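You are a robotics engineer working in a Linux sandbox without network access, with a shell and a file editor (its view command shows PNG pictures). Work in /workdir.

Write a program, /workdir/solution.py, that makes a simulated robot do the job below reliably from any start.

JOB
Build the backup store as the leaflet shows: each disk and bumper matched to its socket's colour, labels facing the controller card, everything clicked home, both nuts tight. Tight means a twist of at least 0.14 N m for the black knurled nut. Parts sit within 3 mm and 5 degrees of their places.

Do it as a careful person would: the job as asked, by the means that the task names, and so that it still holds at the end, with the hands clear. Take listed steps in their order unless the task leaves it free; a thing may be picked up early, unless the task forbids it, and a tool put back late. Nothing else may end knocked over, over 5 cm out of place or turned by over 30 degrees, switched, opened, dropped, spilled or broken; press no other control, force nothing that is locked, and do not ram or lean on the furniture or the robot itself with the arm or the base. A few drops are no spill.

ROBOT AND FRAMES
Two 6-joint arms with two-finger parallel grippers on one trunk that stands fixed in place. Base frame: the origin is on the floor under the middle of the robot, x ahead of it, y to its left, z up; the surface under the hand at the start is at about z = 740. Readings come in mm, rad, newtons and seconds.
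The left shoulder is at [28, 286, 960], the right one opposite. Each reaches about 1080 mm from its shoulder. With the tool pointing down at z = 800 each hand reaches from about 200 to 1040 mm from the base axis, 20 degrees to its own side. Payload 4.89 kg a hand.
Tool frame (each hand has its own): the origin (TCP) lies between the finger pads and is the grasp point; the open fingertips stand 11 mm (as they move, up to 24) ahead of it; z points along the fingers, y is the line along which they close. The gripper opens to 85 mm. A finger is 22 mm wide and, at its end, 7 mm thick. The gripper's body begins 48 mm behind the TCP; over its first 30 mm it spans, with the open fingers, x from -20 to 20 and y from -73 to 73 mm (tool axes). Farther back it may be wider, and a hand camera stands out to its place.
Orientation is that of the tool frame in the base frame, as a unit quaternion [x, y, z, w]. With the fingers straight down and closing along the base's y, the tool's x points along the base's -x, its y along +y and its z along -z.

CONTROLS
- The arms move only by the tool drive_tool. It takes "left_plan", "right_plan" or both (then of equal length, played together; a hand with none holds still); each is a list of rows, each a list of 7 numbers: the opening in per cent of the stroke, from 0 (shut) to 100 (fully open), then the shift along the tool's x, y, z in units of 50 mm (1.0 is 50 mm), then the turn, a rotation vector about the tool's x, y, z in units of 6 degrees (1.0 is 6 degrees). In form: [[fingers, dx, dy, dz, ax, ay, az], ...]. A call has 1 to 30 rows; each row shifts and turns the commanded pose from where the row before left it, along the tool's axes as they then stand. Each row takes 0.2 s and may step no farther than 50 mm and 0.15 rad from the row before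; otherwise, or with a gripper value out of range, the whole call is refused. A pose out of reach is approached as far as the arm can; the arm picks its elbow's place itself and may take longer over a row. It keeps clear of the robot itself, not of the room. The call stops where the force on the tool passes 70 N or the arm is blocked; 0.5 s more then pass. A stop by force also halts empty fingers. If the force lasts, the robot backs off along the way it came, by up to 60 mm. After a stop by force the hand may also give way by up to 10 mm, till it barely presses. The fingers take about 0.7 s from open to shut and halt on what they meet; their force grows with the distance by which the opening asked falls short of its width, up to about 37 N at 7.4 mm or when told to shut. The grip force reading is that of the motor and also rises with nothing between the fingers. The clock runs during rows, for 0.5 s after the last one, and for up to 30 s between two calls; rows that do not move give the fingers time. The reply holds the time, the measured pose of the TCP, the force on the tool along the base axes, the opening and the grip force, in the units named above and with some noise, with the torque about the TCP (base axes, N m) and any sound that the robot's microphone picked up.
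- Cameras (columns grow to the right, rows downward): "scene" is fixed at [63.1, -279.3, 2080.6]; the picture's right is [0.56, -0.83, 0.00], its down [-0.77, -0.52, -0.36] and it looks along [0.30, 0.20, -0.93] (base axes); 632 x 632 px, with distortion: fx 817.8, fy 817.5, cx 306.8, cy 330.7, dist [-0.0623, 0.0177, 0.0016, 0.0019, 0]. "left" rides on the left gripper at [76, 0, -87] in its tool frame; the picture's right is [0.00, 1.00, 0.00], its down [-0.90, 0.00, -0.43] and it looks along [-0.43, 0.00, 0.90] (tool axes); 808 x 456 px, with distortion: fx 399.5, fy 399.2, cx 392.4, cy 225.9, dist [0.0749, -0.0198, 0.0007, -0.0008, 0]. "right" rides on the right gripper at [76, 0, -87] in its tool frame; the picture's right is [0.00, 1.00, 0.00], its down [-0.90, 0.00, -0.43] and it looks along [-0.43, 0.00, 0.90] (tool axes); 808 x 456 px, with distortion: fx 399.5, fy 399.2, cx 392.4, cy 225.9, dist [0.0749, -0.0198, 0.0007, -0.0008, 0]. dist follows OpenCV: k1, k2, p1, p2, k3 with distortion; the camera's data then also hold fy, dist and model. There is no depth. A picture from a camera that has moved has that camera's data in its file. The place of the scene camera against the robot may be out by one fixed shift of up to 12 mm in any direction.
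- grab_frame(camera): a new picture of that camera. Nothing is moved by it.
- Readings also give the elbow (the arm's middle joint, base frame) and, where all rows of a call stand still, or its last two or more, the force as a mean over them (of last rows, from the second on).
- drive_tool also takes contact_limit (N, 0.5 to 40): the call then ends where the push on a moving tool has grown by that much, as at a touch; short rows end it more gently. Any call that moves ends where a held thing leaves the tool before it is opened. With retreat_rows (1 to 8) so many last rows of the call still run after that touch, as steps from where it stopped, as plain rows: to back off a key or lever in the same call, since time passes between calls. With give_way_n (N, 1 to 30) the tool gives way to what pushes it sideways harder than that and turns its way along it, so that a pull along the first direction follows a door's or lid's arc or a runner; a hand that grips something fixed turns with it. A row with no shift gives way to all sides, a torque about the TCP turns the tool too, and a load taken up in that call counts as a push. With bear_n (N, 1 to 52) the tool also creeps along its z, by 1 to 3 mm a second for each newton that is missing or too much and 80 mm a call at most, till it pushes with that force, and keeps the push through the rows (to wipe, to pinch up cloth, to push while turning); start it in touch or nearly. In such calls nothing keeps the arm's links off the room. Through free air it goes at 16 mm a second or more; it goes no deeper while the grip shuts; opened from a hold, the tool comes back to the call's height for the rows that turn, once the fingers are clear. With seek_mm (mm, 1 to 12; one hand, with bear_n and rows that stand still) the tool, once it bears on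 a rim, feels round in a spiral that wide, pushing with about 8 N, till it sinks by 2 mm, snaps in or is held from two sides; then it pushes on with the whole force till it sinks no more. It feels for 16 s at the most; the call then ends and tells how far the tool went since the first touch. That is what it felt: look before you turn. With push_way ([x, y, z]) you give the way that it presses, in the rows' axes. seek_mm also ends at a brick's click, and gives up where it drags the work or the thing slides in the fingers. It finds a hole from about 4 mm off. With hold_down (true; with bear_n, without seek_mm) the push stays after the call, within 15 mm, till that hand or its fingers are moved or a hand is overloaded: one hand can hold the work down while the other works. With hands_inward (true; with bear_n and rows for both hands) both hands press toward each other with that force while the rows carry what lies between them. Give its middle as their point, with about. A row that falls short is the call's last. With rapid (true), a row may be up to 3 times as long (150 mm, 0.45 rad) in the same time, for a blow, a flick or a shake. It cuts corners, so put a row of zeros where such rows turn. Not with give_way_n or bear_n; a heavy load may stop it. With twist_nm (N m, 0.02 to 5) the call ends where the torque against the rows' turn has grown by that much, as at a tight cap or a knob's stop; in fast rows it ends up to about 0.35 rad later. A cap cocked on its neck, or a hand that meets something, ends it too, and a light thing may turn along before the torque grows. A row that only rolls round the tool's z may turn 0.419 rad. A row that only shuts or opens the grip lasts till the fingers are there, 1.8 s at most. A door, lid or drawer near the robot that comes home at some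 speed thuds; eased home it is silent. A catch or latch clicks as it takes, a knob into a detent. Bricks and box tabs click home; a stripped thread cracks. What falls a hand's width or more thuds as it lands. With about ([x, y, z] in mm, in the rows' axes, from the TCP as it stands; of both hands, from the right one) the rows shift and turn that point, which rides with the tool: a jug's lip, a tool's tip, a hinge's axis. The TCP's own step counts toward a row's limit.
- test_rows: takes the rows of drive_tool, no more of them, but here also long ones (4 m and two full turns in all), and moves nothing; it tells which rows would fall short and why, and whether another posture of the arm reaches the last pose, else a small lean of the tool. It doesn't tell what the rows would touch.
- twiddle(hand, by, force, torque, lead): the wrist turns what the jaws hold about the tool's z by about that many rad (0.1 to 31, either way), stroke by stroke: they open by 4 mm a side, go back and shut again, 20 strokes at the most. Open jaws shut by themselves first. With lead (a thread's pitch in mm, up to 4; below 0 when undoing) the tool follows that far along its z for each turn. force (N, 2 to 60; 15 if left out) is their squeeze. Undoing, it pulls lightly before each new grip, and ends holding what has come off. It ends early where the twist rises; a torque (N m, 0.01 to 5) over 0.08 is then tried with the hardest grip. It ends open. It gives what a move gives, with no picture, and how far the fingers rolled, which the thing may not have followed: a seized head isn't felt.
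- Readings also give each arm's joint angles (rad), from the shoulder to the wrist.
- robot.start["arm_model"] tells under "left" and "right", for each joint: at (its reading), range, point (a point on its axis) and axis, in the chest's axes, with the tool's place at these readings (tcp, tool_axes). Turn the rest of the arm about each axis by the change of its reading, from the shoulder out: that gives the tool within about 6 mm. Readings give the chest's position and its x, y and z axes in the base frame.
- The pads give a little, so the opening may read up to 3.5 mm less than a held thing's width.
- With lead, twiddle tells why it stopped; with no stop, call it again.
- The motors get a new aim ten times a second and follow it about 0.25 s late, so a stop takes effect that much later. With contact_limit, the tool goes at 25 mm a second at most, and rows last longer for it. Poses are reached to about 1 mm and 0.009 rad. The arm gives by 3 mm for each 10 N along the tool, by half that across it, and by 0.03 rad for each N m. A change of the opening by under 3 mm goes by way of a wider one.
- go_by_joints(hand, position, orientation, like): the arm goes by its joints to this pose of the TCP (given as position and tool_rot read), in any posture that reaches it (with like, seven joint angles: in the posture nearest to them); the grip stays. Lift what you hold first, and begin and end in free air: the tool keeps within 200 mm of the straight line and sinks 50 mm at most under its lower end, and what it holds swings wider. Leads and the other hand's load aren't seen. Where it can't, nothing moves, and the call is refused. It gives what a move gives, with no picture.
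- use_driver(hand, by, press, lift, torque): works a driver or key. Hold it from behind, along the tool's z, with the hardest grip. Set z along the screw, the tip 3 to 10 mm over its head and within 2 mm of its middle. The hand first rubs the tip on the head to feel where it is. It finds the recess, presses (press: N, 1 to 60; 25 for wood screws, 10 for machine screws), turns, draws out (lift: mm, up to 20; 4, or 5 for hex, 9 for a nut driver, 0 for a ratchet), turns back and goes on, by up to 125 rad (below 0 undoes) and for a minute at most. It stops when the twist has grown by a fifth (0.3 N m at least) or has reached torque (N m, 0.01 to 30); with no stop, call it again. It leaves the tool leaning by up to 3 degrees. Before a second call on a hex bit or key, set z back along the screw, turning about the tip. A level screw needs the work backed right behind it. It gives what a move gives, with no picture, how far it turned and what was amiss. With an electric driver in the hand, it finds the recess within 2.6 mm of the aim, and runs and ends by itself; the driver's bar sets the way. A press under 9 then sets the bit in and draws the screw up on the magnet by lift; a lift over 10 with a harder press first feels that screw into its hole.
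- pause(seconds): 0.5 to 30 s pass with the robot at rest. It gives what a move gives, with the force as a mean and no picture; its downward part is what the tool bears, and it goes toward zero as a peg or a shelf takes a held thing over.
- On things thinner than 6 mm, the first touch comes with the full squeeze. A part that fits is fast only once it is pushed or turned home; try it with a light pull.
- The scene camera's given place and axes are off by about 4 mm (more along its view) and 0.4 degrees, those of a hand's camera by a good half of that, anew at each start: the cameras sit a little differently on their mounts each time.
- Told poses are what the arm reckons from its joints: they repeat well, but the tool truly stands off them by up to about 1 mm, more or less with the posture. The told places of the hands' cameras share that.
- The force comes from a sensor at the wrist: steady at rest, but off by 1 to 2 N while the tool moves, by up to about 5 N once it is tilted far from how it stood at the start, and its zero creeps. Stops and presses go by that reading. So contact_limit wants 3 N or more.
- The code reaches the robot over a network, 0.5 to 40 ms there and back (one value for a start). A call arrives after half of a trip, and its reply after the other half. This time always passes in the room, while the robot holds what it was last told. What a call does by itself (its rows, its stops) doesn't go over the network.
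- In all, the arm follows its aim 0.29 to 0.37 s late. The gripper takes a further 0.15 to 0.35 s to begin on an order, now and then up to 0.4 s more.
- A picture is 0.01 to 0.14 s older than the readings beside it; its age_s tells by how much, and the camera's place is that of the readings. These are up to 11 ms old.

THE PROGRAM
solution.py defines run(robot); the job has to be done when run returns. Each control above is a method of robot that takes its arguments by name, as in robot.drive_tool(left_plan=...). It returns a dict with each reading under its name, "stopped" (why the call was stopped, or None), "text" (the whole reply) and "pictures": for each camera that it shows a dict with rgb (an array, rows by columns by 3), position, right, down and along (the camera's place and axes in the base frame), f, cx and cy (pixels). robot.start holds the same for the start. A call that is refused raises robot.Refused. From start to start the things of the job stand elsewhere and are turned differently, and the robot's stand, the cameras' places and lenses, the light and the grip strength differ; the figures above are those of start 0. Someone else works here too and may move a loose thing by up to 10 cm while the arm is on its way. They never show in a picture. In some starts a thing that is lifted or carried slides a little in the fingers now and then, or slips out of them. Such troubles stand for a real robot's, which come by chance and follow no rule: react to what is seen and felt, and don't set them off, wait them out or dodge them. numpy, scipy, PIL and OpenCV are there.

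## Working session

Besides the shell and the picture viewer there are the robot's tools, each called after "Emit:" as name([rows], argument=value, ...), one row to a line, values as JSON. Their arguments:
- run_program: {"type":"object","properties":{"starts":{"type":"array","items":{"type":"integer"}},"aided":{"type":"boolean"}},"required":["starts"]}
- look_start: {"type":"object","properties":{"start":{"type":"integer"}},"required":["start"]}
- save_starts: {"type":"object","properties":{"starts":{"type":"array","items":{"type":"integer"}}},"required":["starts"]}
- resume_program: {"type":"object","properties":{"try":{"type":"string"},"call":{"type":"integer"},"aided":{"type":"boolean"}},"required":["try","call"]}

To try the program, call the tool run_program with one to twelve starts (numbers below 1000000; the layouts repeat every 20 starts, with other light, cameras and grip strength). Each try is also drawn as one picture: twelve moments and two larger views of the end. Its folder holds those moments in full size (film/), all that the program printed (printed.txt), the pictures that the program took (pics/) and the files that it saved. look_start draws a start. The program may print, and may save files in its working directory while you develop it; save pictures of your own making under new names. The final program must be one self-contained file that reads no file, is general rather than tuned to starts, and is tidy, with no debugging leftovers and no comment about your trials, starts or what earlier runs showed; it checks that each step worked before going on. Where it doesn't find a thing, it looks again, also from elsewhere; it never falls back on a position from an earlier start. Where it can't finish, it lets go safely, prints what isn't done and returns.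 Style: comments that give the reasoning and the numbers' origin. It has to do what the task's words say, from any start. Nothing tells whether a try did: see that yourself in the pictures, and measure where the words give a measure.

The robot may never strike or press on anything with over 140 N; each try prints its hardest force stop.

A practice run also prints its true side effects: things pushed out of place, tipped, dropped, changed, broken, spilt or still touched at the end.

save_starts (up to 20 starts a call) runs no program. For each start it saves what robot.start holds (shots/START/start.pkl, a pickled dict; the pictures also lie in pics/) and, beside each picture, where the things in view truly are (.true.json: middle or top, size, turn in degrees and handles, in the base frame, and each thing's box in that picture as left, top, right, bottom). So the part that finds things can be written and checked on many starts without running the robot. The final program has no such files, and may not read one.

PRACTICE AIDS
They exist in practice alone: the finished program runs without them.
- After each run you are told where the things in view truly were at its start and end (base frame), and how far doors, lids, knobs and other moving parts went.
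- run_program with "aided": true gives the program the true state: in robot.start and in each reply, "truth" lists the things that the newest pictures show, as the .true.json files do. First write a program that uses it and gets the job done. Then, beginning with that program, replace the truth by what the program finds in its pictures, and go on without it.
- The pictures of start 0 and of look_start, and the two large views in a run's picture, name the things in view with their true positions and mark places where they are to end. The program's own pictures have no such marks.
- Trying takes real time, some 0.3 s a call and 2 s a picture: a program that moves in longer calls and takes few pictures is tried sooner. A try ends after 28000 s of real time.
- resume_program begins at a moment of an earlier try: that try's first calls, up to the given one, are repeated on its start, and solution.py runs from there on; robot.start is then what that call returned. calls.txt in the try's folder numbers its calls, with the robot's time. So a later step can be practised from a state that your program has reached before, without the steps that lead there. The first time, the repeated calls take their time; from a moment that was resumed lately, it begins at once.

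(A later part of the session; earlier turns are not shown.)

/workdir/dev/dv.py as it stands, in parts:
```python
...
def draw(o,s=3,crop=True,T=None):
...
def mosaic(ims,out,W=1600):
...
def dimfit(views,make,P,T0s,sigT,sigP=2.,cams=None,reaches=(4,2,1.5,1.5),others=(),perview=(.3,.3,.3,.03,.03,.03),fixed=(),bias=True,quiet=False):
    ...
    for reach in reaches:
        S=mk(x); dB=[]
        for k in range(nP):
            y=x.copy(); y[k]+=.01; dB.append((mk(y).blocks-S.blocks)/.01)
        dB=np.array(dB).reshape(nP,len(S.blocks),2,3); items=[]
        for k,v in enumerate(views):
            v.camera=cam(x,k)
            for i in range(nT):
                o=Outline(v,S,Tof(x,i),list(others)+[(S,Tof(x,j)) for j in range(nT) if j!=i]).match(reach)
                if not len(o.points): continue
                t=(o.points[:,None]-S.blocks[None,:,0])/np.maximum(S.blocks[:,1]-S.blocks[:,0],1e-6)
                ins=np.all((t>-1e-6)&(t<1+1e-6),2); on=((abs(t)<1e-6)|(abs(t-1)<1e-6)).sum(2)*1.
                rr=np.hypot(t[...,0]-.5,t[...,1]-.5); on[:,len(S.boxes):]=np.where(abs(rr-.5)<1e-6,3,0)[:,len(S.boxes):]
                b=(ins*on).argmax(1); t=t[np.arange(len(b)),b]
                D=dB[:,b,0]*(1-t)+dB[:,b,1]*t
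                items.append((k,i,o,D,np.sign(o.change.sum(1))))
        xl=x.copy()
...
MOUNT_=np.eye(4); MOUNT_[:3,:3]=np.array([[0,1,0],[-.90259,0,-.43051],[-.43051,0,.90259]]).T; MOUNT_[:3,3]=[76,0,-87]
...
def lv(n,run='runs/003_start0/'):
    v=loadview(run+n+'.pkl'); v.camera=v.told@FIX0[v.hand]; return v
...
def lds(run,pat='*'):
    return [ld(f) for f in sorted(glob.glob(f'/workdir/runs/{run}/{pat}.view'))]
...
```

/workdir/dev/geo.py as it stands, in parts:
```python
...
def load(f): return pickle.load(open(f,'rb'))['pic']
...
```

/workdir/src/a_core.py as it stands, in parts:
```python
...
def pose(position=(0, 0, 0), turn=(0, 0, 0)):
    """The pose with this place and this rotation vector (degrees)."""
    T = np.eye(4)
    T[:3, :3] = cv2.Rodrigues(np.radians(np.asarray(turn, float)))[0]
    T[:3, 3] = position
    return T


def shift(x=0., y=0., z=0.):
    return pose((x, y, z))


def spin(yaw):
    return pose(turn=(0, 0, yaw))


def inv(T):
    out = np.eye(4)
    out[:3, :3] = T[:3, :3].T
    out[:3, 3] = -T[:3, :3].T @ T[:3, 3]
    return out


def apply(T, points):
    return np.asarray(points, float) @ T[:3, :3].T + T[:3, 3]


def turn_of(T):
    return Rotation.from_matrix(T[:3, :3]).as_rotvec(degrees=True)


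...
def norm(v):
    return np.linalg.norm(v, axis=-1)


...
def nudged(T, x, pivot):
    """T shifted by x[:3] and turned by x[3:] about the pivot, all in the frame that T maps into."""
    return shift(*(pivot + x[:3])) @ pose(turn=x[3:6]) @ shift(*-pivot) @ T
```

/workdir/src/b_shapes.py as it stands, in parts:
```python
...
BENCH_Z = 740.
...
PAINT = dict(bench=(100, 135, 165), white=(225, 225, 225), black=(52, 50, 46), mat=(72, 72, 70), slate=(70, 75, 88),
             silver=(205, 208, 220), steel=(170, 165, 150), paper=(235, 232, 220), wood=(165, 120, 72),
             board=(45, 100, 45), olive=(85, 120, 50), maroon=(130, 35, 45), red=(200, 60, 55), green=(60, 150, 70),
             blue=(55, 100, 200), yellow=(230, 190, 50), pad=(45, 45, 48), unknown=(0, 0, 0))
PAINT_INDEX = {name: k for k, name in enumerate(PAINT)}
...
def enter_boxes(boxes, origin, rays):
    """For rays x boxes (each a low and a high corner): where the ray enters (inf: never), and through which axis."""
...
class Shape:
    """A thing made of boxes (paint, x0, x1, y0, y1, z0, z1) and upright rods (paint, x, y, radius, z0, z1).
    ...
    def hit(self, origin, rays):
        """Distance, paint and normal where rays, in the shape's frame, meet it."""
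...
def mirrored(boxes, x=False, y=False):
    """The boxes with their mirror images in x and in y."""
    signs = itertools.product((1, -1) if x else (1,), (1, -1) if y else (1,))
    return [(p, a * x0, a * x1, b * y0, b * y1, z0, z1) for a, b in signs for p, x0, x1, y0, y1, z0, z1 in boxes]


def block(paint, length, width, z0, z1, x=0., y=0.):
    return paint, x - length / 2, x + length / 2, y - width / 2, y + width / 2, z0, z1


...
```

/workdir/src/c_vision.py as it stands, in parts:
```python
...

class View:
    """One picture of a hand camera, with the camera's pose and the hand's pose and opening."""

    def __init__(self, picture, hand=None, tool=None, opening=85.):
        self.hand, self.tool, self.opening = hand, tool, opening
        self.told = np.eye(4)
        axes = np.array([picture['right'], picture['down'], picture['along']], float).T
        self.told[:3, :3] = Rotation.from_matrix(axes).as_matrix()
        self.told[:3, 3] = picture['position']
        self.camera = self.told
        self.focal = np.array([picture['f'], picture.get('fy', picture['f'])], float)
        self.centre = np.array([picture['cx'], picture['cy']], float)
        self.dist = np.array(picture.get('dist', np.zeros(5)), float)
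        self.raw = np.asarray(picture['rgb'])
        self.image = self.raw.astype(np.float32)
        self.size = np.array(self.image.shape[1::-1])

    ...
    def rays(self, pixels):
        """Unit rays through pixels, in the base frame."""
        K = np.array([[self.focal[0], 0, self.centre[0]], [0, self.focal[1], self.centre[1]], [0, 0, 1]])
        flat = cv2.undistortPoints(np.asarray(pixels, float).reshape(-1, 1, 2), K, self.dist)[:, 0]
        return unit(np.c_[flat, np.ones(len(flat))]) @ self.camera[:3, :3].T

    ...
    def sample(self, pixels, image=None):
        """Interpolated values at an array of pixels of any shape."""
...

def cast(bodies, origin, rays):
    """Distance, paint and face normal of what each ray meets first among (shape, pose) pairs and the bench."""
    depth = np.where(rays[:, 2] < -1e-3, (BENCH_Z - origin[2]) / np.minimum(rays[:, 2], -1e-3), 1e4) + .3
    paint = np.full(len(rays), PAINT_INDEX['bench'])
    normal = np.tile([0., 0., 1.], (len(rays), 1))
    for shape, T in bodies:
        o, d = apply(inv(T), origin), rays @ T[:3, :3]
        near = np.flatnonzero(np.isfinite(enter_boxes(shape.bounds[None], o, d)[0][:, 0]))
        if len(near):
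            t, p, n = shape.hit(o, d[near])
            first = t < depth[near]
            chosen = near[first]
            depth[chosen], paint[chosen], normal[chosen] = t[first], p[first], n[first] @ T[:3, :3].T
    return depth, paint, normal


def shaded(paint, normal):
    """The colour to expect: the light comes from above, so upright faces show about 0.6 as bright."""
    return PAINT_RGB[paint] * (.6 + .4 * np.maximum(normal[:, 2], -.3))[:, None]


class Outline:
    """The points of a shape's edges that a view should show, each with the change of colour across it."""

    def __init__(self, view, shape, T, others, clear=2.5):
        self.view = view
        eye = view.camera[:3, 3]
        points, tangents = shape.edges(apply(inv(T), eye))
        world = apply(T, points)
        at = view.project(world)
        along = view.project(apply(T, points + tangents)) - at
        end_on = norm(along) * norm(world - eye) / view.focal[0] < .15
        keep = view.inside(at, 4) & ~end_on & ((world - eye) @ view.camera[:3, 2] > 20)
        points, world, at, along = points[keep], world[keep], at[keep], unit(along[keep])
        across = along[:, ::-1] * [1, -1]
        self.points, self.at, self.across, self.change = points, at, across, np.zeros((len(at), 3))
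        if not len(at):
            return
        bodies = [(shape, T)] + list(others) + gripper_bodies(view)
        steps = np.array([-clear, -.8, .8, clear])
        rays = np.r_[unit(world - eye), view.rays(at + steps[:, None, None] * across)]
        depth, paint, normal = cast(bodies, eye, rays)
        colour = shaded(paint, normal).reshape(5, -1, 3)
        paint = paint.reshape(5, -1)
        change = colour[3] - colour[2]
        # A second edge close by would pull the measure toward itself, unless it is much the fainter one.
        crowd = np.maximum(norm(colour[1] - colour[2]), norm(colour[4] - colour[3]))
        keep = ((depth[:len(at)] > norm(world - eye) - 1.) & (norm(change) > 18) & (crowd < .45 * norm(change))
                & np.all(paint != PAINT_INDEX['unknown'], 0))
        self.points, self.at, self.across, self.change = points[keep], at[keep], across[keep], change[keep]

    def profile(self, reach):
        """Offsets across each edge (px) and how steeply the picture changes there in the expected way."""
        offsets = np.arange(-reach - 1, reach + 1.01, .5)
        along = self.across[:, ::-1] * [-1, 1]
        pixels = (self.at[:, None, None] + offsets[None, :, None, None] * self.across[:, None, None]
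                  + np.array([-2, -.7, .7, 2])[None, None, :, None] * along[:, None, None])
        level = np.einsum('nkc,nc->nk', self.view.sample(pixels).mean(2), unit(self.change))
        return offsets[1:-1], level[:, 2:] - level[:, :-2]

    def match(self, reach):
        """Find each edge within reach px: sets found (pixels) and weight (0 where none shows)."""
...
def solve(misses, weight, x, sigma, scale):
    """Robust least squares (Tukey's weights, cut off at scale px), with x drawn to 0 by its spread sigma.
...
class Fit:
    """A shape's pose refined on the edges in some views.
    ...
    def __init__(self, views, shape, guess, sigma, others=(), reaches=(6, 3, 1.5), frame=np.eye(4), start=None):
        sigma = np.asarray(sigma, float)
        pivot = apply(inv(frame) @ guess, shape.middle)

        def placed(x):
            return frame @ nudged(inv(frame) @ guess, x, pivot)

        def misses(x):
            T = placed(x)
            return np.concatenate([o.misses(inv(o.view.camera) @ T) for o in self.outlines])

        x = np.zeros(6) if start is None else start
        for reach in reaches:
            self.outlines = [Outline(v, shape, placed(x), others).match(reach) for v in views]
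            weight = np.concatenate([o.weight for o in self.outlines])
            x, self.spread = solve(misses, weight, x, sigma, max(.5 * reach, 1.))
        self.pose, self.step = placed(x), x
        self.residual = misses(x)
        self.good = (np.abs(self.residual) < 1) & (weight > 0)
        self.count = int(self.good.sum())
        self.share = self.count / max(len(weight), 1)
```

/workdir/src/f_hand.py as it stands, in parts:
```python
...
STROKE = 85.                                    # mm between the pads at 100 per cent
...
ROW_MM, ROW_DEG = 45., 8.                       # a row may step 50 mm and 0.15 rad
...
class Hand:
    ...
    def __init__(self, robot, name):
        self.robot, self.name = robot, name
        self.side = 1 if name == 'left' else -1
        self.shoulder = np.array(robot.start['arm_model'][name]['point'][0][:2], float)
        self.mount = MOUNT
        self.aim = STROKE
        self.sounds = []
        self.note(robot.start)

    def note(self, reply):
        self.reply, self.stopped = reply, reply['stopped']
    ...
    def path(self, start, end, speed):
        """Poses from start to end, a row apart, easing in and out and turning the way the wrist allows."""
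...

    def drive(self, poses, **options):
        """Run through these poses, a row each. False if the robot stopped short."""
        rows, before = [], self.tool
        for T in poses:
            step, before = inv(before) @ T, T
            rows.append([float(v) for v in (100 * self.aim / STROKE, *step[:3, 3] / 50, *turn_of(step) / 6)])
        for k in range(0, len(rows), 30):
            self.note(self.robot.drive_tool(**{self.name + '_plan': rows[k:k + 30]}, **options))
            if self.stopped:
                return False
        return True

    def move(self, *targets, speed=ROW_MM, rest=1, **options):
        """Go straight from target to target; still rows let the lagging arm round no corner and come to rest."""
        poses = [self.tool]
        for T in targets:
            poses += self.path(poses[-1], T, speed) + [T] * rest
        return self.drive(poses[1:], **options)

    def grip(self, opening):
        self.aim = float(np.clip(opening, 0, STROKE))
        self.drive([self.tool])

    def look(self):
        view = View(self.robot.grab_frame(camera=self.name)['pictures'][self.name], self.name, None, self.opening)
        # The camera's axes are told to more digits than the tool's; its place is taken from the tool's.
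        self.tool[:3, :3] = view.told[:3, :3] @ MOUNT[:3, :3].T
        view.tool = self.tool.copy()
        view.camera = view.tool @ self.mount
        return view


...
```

View /workdir/v/a.png

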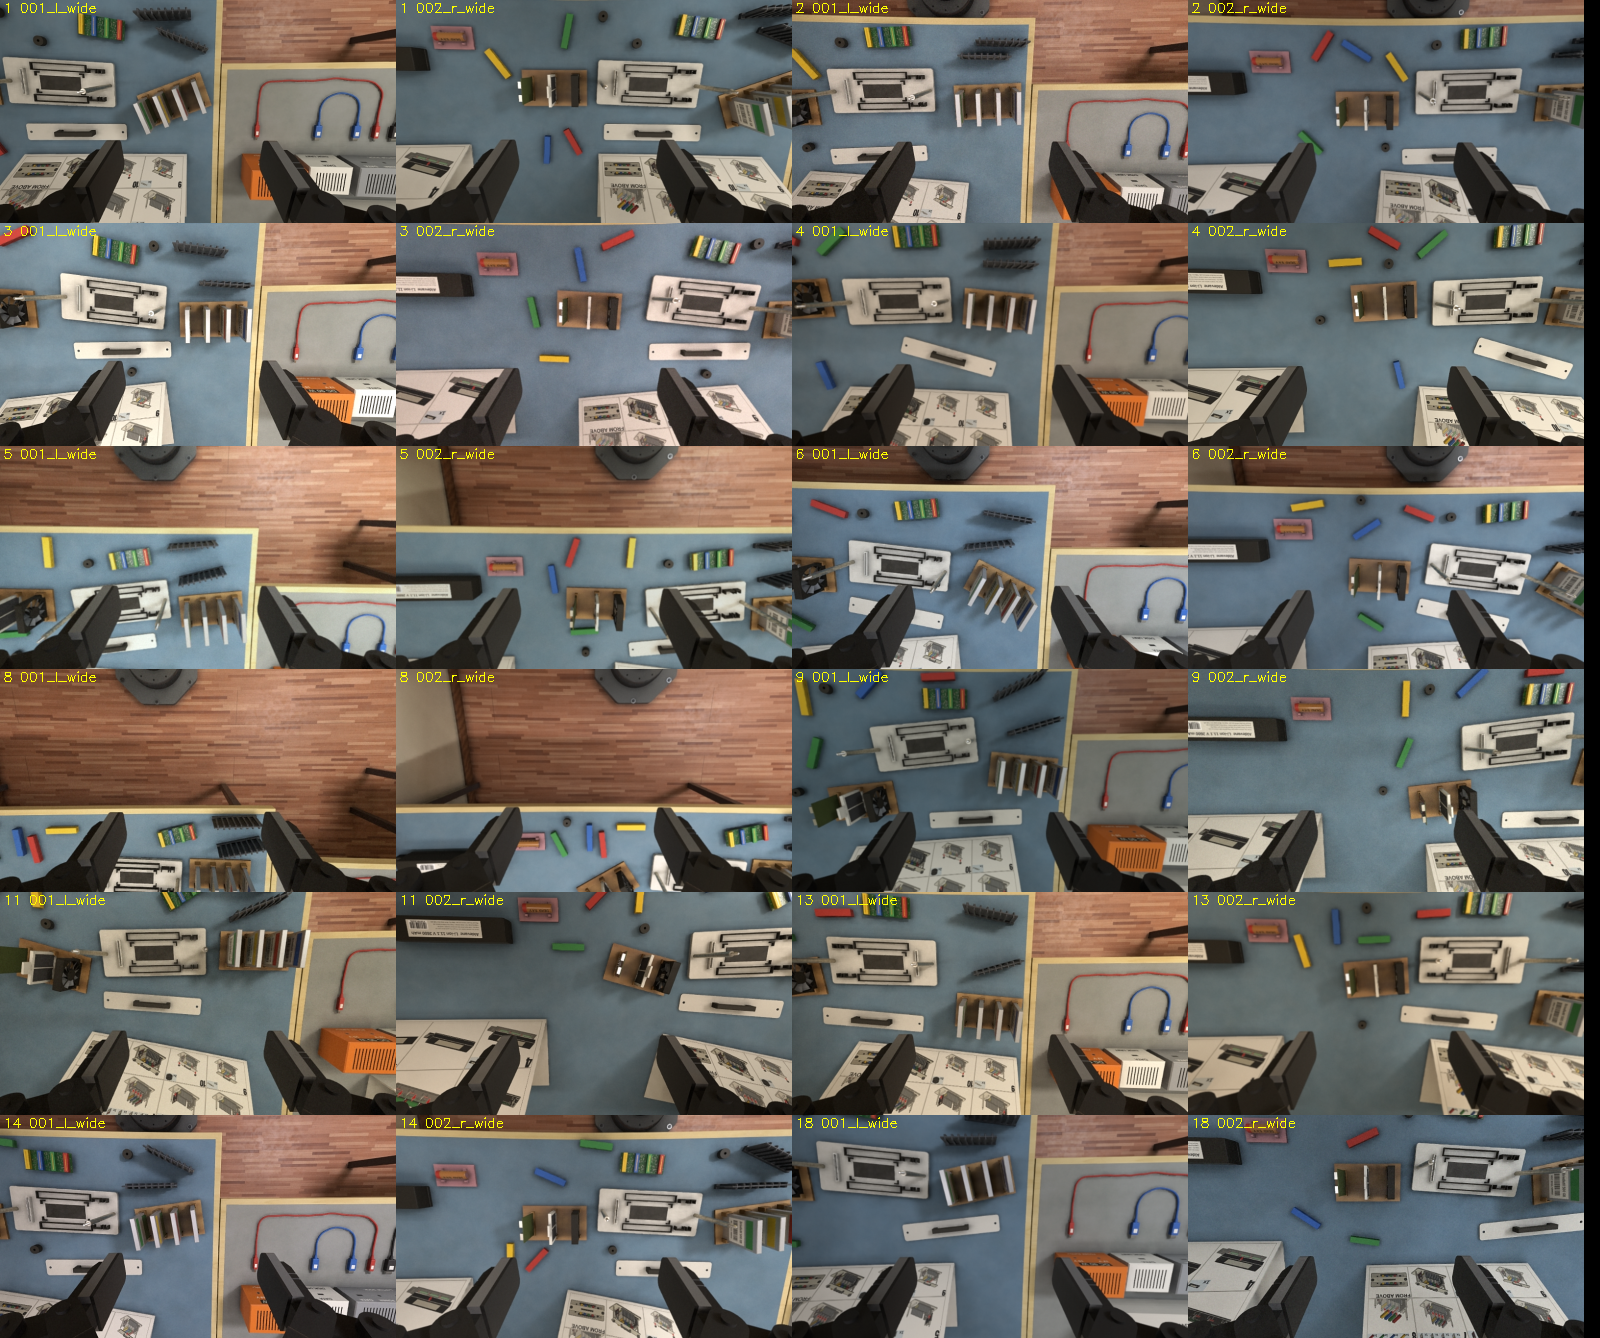

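```bash
cd /workdir; export OMP_NUM_THREADS=1; cat > src/d_parts.py <<'E'


# ------------------------------------------------------------------ the parts
# Sizes are measured in the hand cameras' pictures. Each part's origin is the middle of its foot, and its x points
# the way the base's x does once it is seated: from the fan toward the card.

PLATE = 10.                                     # the base plate's thickness
POST_X, POST_SHOULDER, POST_TOP = 114., 132., 147.
WALL_Y = 37.5
SOCKET_X = dict(red=-42., green=-14., blue=14., yellow=42.)


def bracket(x0, x1, height):
    """A U-shaped guide at one side of the base, open toward the middle; its walls are 2.9 mm thick."""
    return [('black', a, b, y, 38.45, PLATE, PLATE + height)
            for a, b, y in ((x0, x0 + 2.9, 28.6), (x1 - 2.9, x1, 28.6), (x0, x1, 35.5))]


BASE = Shape(
    [block('white', 248, 108, 0, PLATE), block('mat', 92, 34, PLATE, PLATE + .4)]
    + mirrored([block('black', 124.6, 2.8, PLATE, 15, y=WALL_Y + side * 7.75) for side in (-1, 1)]
               + bracket(-104.7, -92., 12.3) + bracket(-89.2, -67.4, 12.3), y=True)
    + mirrored([block('black', 2.8, 18.2, PLATE, 15, 60.9, WALL_Y), ('black', 52.6, 55.5, 15.6, 25.4, PLATE, 14),
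                ('black', 45.7, 55.5, 22.5, 25.4, PLATE, 14)], x=True, y=True),
    rods=[('steel', x, 0, *size) for x in (-POST_X, POST_X)
          for size in ((4.7, PLATE, POST_SHOULDER), (2.4, POST_SHOULDER, POST_TOP))],
    blunt=[block('unknown', 9, 64, PLATE, 20, 78.3), block('unknown', 248.4, 108.4, 0, 1)]
    + mirrored([('unknown', 118, 124.2, 48, 54.2, 0, PLATE + .2)], x=True, y=True))

BACKPLANE = Shape([block('board', 104, 44, 0, 1.6)] + [block(c, 9, 42, 1.6, 8.6, x) for c, x in SOCKET_X.items()])

WALL = Shape([block('slate', 118, 12, 0, 8), block('slate', 116, 3, 8, 59.5), block('slate', 116, 1, 59.5, 62)]
             + [block('slate', 4, 11, 8, 58.5, x + side * 7.35) for x in SOCKET_X.values() for side in (-1, 1)])

FAN = Shape([block('black', 15, 70, 0, 70)], blunt=[block('unknown', 15.2, 62, 4, 66)])

FILTER = Shape([block('white', 6, 70, 0, 70), block('white', 5, 24, 70, 88)],
               blunt=[block('mat', 6.2, 58, 6, 64)])

CARD = Shape([block('olive', .8, 56, 0, 80, -.4), block('maroon', .8, 56, 0, 80, .4)]
             + [block('paper', 6, 14, 60, 78, 3.8, y) for y in (-14, 14)], blunt=[block('unknown', 6, 30, 20, 50, 3.8)])


def disk_shape(colour):
    return Shape([block('silver', 9.5, 70, 0, 100), block(colour, 9.6, 62, 72, 89), block('board', .1, 60, 0, 40, -4.75)],
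                 blunt=[block('unknown', .1, 59, 20, 67, 4.75)])


def bumper_shape(colour):
    return Shape([block(colour, 15, 76, 0, 14)])


BAR = Shape([block('white', 248, 44, 0, 4), block('black', 90, 11, 18, 26)]
            + [block('black', 11, 11, 4, 18, x) for x in (-39.5, 39.5)],
            blunt=mirrored([('unknown', 118, 124.2, 16, 22.2, 0, 4.2)], x=True, y=True),
            rods=[('black', x, 0, 3, 4, 4.05) for x in (-POST_X, POST_X)])

NUT = Shape(rods=[('black', 0, 0, 11, 0, 15)], spacing=2.)
E
cat > dev/t5.py <<'E'
exec(open('/workdir/dev/dv.py').read())
ims=[]
def go(name,S,T,vs,others=()):
    for n in vs:
        v=lv(n); f=Fit([v],S,T,[3,3,3,1,1,3],others,reaches=(8,4,2,1.5)); print(name,n,f.pose[:3,3],turn_of(f.pose),f.count,'%.2f'%f.share)
        ims.append(draw(f.outlines[0],2,T=f.pose))
go('bp',BACKPLANE,shift(354,-13,750)@spin(-87),['bp_obl'])
go('wall',WALL,shift(346,228,740)@spin(-103),['wall_obl'])
go('fan',FAN,shift(513,-241,746)@spin(-90),['rack_obl','rack_front'])
go('filter',FILTER,shift(513,-295,746)@spin(-90),['rack_obl','rack_back'])
go('card',CARD,shift(513,-350,746)@spin(-90),['rack_front','rack_back'])
go('disk',disk_shape('green'),shift(516,148,746)@spin(-88),['disk_front','disk_obl'])
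go('disk',disk_shape('blue'),shift(512,273,746)@spin(-88),['disk_back'])
go('bumper',bumper_shape('red'),shift(383,-264,740)@spin(-98),['bump_obl'])
go('bar',BAR,shift(613,171,740)@spin(86),['bar_top'])
mosaic(ims,'v/a.png',1600)
E
python3 dev/t5.py
```

```text
bp bp_obl [353.11 -12.89 750.15] [ -0.16  -0.24 -87.42] 262 0.91
wall wall_obl [345.43 227.6  743.42] [   0.56   -0.75 -103.44] 136 0.64
fan rack_obl [ 517.18 -238.67  744.44] [  2.83  -0.11 -90.75] 94 0.90
fan rack_front [ 516.36 -235.78  744.97] [  2.62  -0.42 -94.49] 34 0.29
filter rack_obl [ 514.39 -295.09  745.58] [  0.62  -0.21 -90.36] 84 0.58
filter rack_back [ 513.22 -294.53  746.76] [  0.07   0.05 -90.15] 97 0.57
card rack_front [ 513.26 -348.99  748.09] [  1.66   1.43 -90.09] 116 0.70
card rack_back [ 513.24 -350.6   746.  ] [  0.07   0.07 -90.27] 47 0.59
disk disk_front [514.24 149.58 745.38] [  0.23   2.21 -87.17] 130 0.60
disk disk_obl [517.83 146.94 744.31] [  0.4   -0.8  -87.83] 272 0.75
disk disk_back [512.97 273.96 747.11] [ -0.23  -0.66 -87.96] 284 0.76
bumper bump_obl [ 382.49 -265.07  740.12] [ -0.08   0.13 -98.43] 59 0.87
bar bar_top [613.25 171.78 740.43] [ 0.37  0.23 85.93] 201 0.94
```

View /workdir/v/a.png

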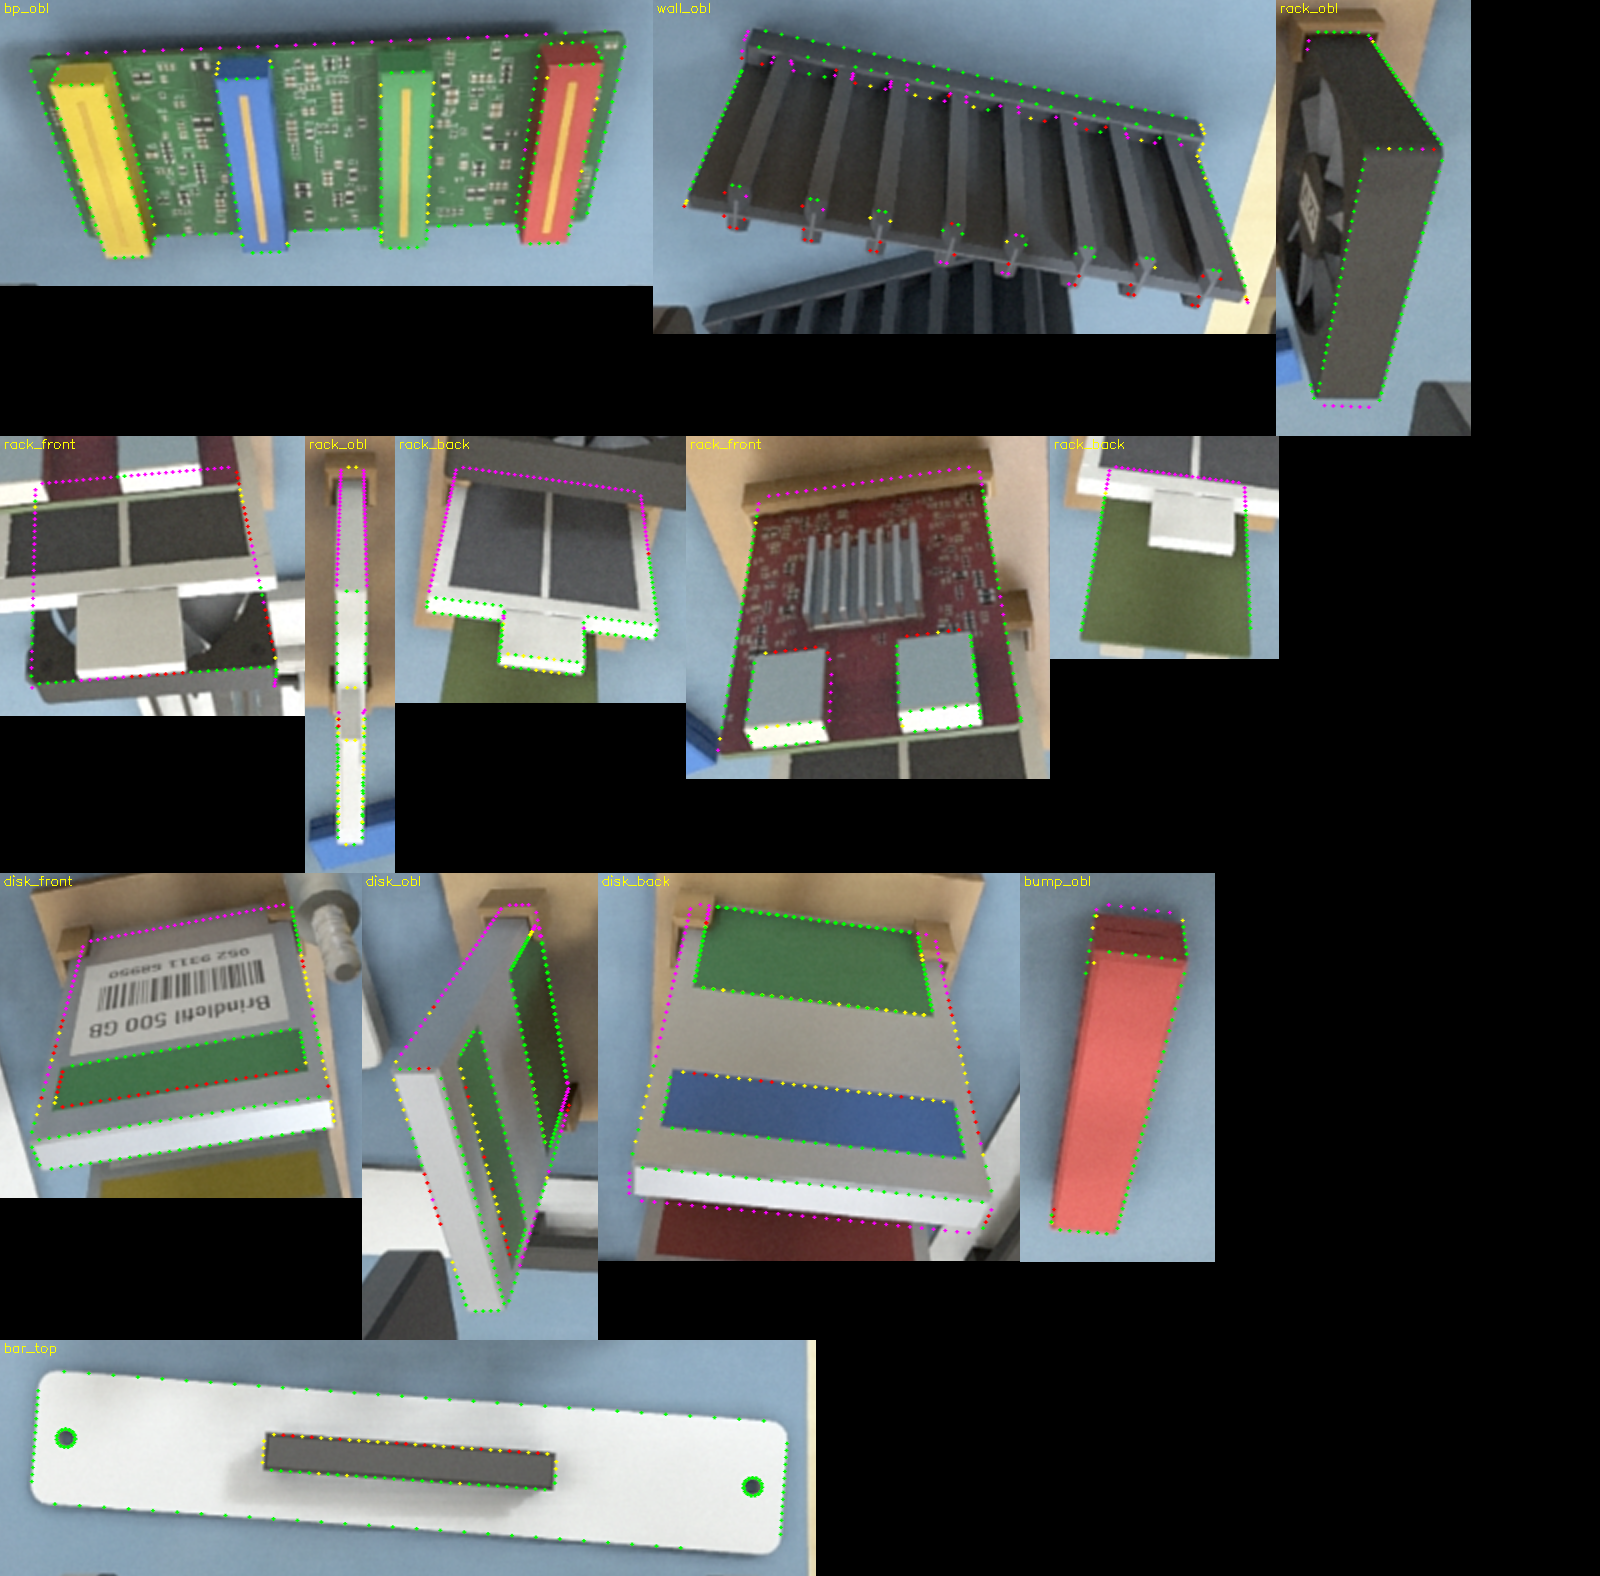

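```bash
cd /workdir; export OMP_NUM_THREADS=1; python3 - <<'E'
import re
s=open('src/c_vision.py').read()
a=s.index('def cast('); b=s.index('def shaded(')
s=s[:a]+'''def cast(bodies, origin, rays):
    """Distance, paint, face normal and number of what each ray meets first among (shape, pose) pairs (bench: -1)."""
    depth = np.where(rays[:, 2] < -1e-3, (BENCH_Z - origin[2]) / np.minimum(rays[:, 2], -1e-3), 1e4) + .3
    paint, body = np.full(len(rays), PAINT_INDEX['bench']), np.full(len(rays), -1)
    normal = np.tile([0., 0., 1.], (len(rays), 1))
    for k, (shape, T) in enumerate(bodies):
        o, d = apply(inv(T), origin), rays @ T[:3, :3]
        near = np.flatnonzero(np.isfinite(enter_boxes(shape.bounds[None], o, d)[0][:, 0]))
        if len(near):
            t, p, n = shape.hit(o, d[near])
            first = t < depth[near]
            chosen = near[first]
            depth[chosen], paint[chosen], normal[chosen], body[chosen] = t[first], p[first], n[first] @ T[:3, :3].T, k
    return depth, paint, normal, body


'''+s[b:]
s=s.replace("def __init__(self, view, shape, T, others, clear=2.5):","def __init__(self, view, shape, T, others, reach, clear=2.5):")
a=s.index("        depth, paint, normal = cast(bodies, eye, rays)"); b=s.index("    def profile(")
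s=s[:a]+'''        depth, paint, normal, body = cast(bodies, eye, rays)
        colour = shaded(paint, normal).reshape(5, -1, 3)
        paint, own = paint.reshape(5, -1), body.reshape(5, -1) == 0
        # What lies behind the shape is taken from the picture, just beyond where the edge is sought.
        for side, near, far in ((-1, 2, 1), (1, 3, 4)):
            behind = view.sample(at + side * (reach + np.array([1., 2.]))[:, None, None] * across).mean(0)
            colour[near][~own[near]] = behind[~own[near]]
            colour[far][~own[far]] = behind[~own[far]]
        change = colour[3] - colour[2]
        # A second edge close by would pull the measure toward itself, unless it is much the fainter one.
        crowd = np.maximum(norm(colour[1] - colour[2]), norm(colour[4] - colour[3]))
        hidden = (paint == PAINT_INDEX['unknown']) & (own | (body.reshape(5, -1) > len(others)))
        keep = ((depth[:len(at)] > norm(world - eye) - 1.) & (norm(change) > 18) & (crowd < .45 * norm(change))
                & ~hidden.any(0) & (own[2] | own[3]))
        self.points, self.at, self.across, self.change = points[keep], at[keep], across[keep], change[keep]

'''+s[b:]
s=s.replace("Outline(v, shape, placed(x), others).match(reach)","Outline(v, shape, placed(x), others, reach).match(reach)")
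s=s.replace('''        self.image = self.raw.astype(np.float32)
''','''        self.image = balanced(self.raw)
''')
s=s.replace('''class View:
''','''def balanced(rgb):
    """The picture scaled so that the bench, its commonest bluish colour, has its usual one."""
    coarse = cv2.resize(rgb, None, fx=.125, fy=.125, interpolation=cv2.INTER_AREA).reshape(-1, 3).astype(float) + 1
    blue, green = coarse[:, 2] / coarse[:, 0], coarse[:, 1] / coarse[:, 0]
    bench = coarse[(blue > 1.1) & (blue < 2.6) & (green > 1.08) & (coarse[:, 2] > .9 * coarse[:, 1])
                   & (coarse[:, 1] > 55)]
    if len(bench) < 50:
        return rgb.astype(np.float32)
    tint = np.median(bench / bench[:, 1:2], 0)
    return (rgb * (PAINT['bench'] / (tint * np.percentile(bench[:, 1], 60)))).astype(np.float32)


class View:
''')
s+='''

def calibrate(views, base, mount):
    """The camera's true place on the hand and the base's pose, from views of the base from several sides."""
    sigma = np.array([3, 3, .1, .05, .05, 2] + [3, 3, 3, .5, .5, .5])       # the base lies flat on the bench

    def placed(x):
        return nudged(base, x[:6], base[:3, 3]), mount @ pose(x[6:9], x[9:])

    def misses(x):
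        T, camera = placed(x)
        return np.concatenate([o.misses(inv(o.view.tool @ camera) @ T) for o in outlines])

    x = np.zeros(12)
    for reach in (8, 4, 2, 1.5, None):
        for view in views:
            view.camera = view.tool @ placed(x)[1]
        if reach:
            outlines = [Outline(v, BASE, placed(x)[0], (), reach).match(reach) for v in views]
            weight = np.concatenate([o.weight for o in outlines])
            x, _ = solve(misses, weight, x, sigma, max(.5 * reach, 1.))
    return *placed(x), np.mean((np.abs(misses(x)) < 1) & (weight > 0))
'''
open('src/c_vision.py','w').write(s)
s=open('src/f_hand.py').read()
s=s.replace('''        self.note(robot.start)
''','''        self.note(robot.start)
        self.goal = self.tool.copy()
''')
a=s.index("    def drive("); b=s.index("    def look(")
s=s[:a]+'''    def drive(self, poses, **options):
        """Run through these poses, a row each. False if the robot stopped short.

        Rows count from the commanded pose (goal), which a stop sets to the measured one."""
        for k in range(0, len(poses), 30):
            rows = []
            for T in poses[k:k + 30]:
                step, self.goal = inv(self.goal) @ T, T
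                rows.append([float(v) for v in (100 * self.aim / STROKE, *step[:3, 3] / 50, *turn_of(step) / 6)])
            self.note(self.robot.drive_tool(**{self.name + '_plan': rows}, **options))
            if self.stopped:
                self.goal = self.tool.copy()
                return False
        return True

    def move(self, *targets, speed=ROW_MM, rest=1, **options):
        """Go straight from target to target; still rows let the lagging arm round no corner and come to rest."""
        poses = [self.goal]
        for T in targets:
            poses += self.path(poses[-1], T, speed) + [T] * rest
        return self.drive(poses[1:], **options)

    def grip(self, opening):
        self.aim = float(np.clip(opening, 0, STROKE))
        self.drive([self.goal])

'''+s[b:]
s=s.replace("np.array(robot.start['arm_model'][name]['point'][0][:2], float)","np.array(robot.start['arm_model'][name]['point'][0][:2], float)")
open('src/f_hand.py','w').write(s)
E
sed -i 's/Outline(v,S,Tof(x,i),list(others)+\[(S,Tof(x,j)) for j in range(nT) if j!=i\])/Outline(v,S,Tof(x,i),list(others)+[(S,Tof(x,j)) for j in range(nT) if j!=i],reach)/' dev/dv.py
python3 dev/t5.py
cat > dev/t6.py <<'E'
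exec(open('/workdir/dev/dv.py').read())
import time
for s in (1,2,3,4,5,6,8,9,11,13,14,18):
    tr=pickle.load(open(f'runs/005_start{s}/truth.pk','rb')); b=[t for t in tr if t['name']=='drive store base'][0]
    B=shift(*b['centre'][:2],740)@spin(b['yaw'])
    for h in 'lr':
        vs=lds(f'005_start{s}',f'*_{h}_cal'); t=time.time()
        T,m,sh=calibrate(vs,B,MOUNT_); e=inv(MOUNT_)@m
        print(s,h,T[:3,3],turn_of(T),'|',e[:3,3],turn_of(e),'%.2f %.1fs'%(sh,time.time()-t))
E
python3 dev/t6.py
```

```text
bp bp_obl [353.1  -12.89 750.15] [ -0.16  -0.26 -87.41] 255 0.98
wall wall_obl [345.83 227.4  742.79] [   0.87   -1.54 -103.53] 142 0.65
fan rack_obl [ 517.17 -238.7   744.44] [  2.81  -0.13 -90.75] 94 0.91
fan rack_front [ 516.6  -238.33  743.98] [   2.55   -0.5  -101.97] 30 0.30
filter rack_obl [ 513.64 -295.73  748.71] [  0.72  -1.07 -90.31] 116 0.91
filter rack_back [ 513.32 -294.69  746.67] [  0.08  -0.05 -90.07] 133 0.78
card rack_front [ 513.26 -348.96  748.1 ] [  1.69   1.46 -90.09] 120 0.73
card rack_back [ 513.26 -350.39  744.84] [  0.11   0.09 -90.73] 46 0.58
disk disk_front [516.2  147.35 745.87] [  0.52   0.34 -88.31] 151 0.70
disk disk_obl [517.56 147.   744.72] [  0.38  -0.87 -87.83] 312 0.87
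disk disk_back [512.91 274.01 747.16] [ -0.28  -0.63 -88.  ] 317 0.84
bumper bump_obl [ 382.41 -265.13  740.21] [ -0.41  -0.1  -98.48] 55 0.85
bar bar_top [613.26 171.78 740.42] [ 0.37  0.23 85.93] 201 0.94
1 l [ 453.47 -115.95  740.59] [  0.14  -0.15 -91.54] | [-1.69  0.39 -0.53] [-0.11  0.38 -0.91] 0.91 1.5s
1 r [ 453.2  -116.08  740.32] [  0.11  -0.13 -91.67] | [-0.74  1.31  1.12] [ 0.06  0.11 -0.61] 0.92 1.4s
2 l [470.02 -49.55 740.25] [  0.15  -0.15 -89.15] | [ 1.37 -0.27 -1.72] [0.14 0.05 0.18] 0.92 1.5s
2 r [469.82 -49.62 740.2 ] [  0.13  -0.13 -88.88] | [-2.78  0.27  1.13] [ 0.3   0.13 -0.05] 0.92 1.2s
3 l [442.19  10.08 740.42] [  0.13   0.03 -97.16] | [ 0.52  1.36 -2.08] [-0.19 -0.05  0.6 ] 0.91 1.4s
3 r [442.28  10.24 740.47] [  0.13  -0.09 -96.94] | [ 0.03 -1.95 -0.47] [ 0.14 -0.16  0.51] 0.90 1.5s
4 l [440.64  -5.79 740.35] [  0.11  -0.12 -89.95] | [3.63 0.13 1.47] [-0.07 -0.6   1.5 ] 0.88 1.5s
4 r [440.66  -5.84 740.43] [  0.1   -0.06 -88.74] | [ 2.35 -0.28  3.74] [-0.07 -0.02  0.3 ] 0.91 1.5s
5 l [649.19  18.07 740.47] [  0.18  -0.18 -84.5 ] | [ 2.48  1.31 -0.02] [ 0.02 -0.06  0.39] 0.88 1.4s
5 r [648.99  17.29 740.22] [  0.1   -0.2  -84.64] | [-0.16  0.45  1.36] [ 0.08 -0.14  0.61] 0.88 1.6s
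6 l [548.89 -14.07 740.46] [  0.15   0.02 -96.62] | [ 0.62  0.44 -0.12] [-0.2  -0.01 -0.13] 0.89 1.5s
6 r [549.73 -13.95 740.33] [  0.15  -0.18 -95.89] | [-1.48 -1.15 -2.33] [ 0.25  0.33 -0.65] 0.89 1.5s
8 l [794.66  43.98 740.37] [  0.11  -0.11 -93.71] | [-0.26 -0.36 -1.59] [ 0.21 -0.11  0.55] 0.92 1.8s
8 r [794.43  43.96 740.61] [  0.06  -0.24 -91.62] | [-3.72  1.2  -4.13] [-0.2   0.78 -1.69] 0.88 1.5s
9 l [430.07  60.44 740.47] [  0.24  -0.15 -83.96] | [ 1.36 -1.59 -5.02] [0.01 0.27 0.12] 0.88 1.5s
9 r [429.7   60.71 740.55] [  0.19  -0.11 -83.8 ] | [-3.66  0.72 -0.21] [0.13 0.01 0.24] 0.91 1.9s
11 l [399.13 106.72 740.29] [  0.02  -0.18 -88.71] | [-2.6   1.43 -1.28] [-0.05  0.04  0.14] 0.91 1.5s
11 r [399.07 106.42 740.21] [  0.01  -0.17 -88.84] | [ 0.29 -0.58  0.94] [ 0.16 -0.03  0.25] 0.92 1.5s
13 l [416.72 -39.76 740.44] [-0.07 -0.06 88.62] | [ 2.48 -0.4  -4.15] [ 0.25 -0.03  0.22] 0.90 1.5s
13 r [417.01 -39.83 740.17] [-0.09  0.01 88.23] | [ 1.01  1.09 -4.04] [ 0.05 -0.33  0.96] 0.86 1.7s
14 l [ 485.1  -111.82  740.08] [  0.17  -0.01 -94.57] | [ 2.43  0.91 -3.78] [-0.12 -0.35  1.47] 0.91 1.4s
14 r [ 485.52 -111.65  740.33] [  0.21  -0.17 -92.98] | [-1.2   0.13  2.24] [ 0.15  0.3  -0.09] 0.91 1.5s
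18 l [387.   -61.24 740.52] [  0.17  -0.29 -93.64] | [-2.02  0.06 -1.21] [ 0.14  0.28 -0.91] 0.89 1.5s
18 r [386.61 -60.12 740.1 ] [ -0.01  -0.14 -93.9 ] | [-2.64 -0.55 -0.15] [-0.14 -0.06 -0.32] 0.90 1.4s
```

```bash
cd /workdir; export OMP_NUM_THREADS=1; sed -i "s/f'\*_{h}_cal')/f'*_{h}_*')/" dev/t6.py; python3 dev/t6.py
```

```text
1 l [ 453.44 -115.98  740.73] [  0.07  -0.01 -92.31] | [-0.13  0.14 -0.66] [-0.16  0.07 -0.19] 0.91 3.0s
1 r [ 453.19 -116.1   740.78] [ -0.04  -0.11 -92.52] | [1.6  1.17 0.81] [ 0.   -0.34  0.13] 0.91 3.5s
2 l [470.   -49.57 740.45] [  0.09  -0.04 -88.96] | [ 1.39 -1.45 -1.7 ] [-0.1   0.05 -0.01] 0.90 2.9s
2 r [469.81 -49.67 740.32] [ -0.09  -0.08 -89.16] | [-1.14  0.14  1.09] [ 0.27 -0.19  0.15] 0.91 3.4s
3 l [442.19  10.08 740.75] [  0.07   0.05 -96.6 ] | [-0.19  1.41 -2.38] [-0.2   0.08  0.06] 0.92 3.5s
3 r [442.28  10.26 740.83] [  0.04  -0.14 -96.68] | [ 0.72 -3.15 -0.57] [-0.11 -0.29  0.2 ] 0.89 2.8s
4 l [440.63  -5.82 740.62] [  0.16   0.02 -88.23] | [ 0.02 -0.63  1.28] [-0.22  0.1  -0.08] 0.89 3.2s
4 r [440.65  -5.88 740.65] [ -0.04  -0.12 -88.23] | [ 2.3  -0.61  3.62] [-0.14 -0.01 -0.24] 0.91 3.2s
5 l [649.16  18.06 740.68] [  0.14   0.02 -83.8 ] | [ 0.36  1.04 -0.18] [-0.04  0.34 -0.19] 0.88 3.1s
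5 r [648.99  17.26 740.28] [ -0.04  -0.19 -83.96] | [-0.62  0.05  1.5 ] [-0.   -0.06 -0.11] 0.87 3.1s
6 l [548.87 -14.04 740.73] [  0.15   0.1  -96.57] | [ 0.73 -0.23 -0.3 ] [-0.35 -0.03 -0.15] 0.90 2.8s
6 r [549.7  -13.97 740.67] [ -0.03  -0.1  -96.63] | [ 0.63 -2.04 -2.55] [ 0.07 -0.07  0.01] 0.89 3.0s
8 l [794.65  43.99 740.43] [  0.07  -0.01 -93.16] | [-1.58 -0.69 -1.62] [0.14 0.14 0.07] 0.90 2.4s
8 r [794.4   43.96 740.9 ] [ -0.02  -0.18 -93.37] | [ 0.08  1.31 -4.41] [-0.18  0.06 -0.07] 0.88 2.7s
9 l [430.06  60.4  740.74] [  0.08  -0.1  -83.76] | [ 1.76 -2.02 -5.14] [-0.08  0.19 -0.11] 0.88 2.5s
9 r [429.7   60.69 740.76] [  0.07  -0.12 -83.83] | [-2.73 -0.16 -0.03] [-0.05 -0.17  0.21] 0.90 2.7s
11 l [399.13 106.74 740.57] [  0.14   0.03 -88.44] | [-3.76  0.16 -1.37] [-0.31  0.27 -0.05] 0.90 2.5s
11 r [399.04 106.4  740.61] [ -0.11  -0.07 -88.68] | [ 0.42 -0.98  0.75] [ 0.07 -0.05  0.09] 0.91 2.5s
13 l [416.7  -39.8  740.81] [ 0.1  -0.06 89.23] | [ 0.71 -1.35 -4.22] [ 0.05  0.3  -0.31] 0.91 2.6s
13 r [417.02 -39.81 740.31] [-0.1   0.06 89.11] | [-0.53 -0.33 -3.75] [-0.23 -0.04  0.13] 0.85 2.7s
14 l [ 485.29 -111.71  740.6 ] [  0.06   0.05 -92.86] | [ 0.41  1.7  -4.31] [-0.01  0.07 -0.16] 0.92 2.3s
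14 r [ 485.5  -111.66  740.67] [  0.03  -0.13 -92.97] | [-0.16 -0.25  2.14] [ 0.06  0.1  -0.16] 0.90 2.2s
18 l [386.95 -61.25 740.76] [  0.12  -0.13 -94.61] | [ 0.12 -0.87 -1.11] [-0.04 -0.13 -0.  ] 0.89 2.8s
18 r [386.62 -60.1  740.05] [  0.02  -0.16 -94.44] | [-1.75 -0.74 -0.06] [-0.17 -0.22  0.21] 0.90 3.0s
```

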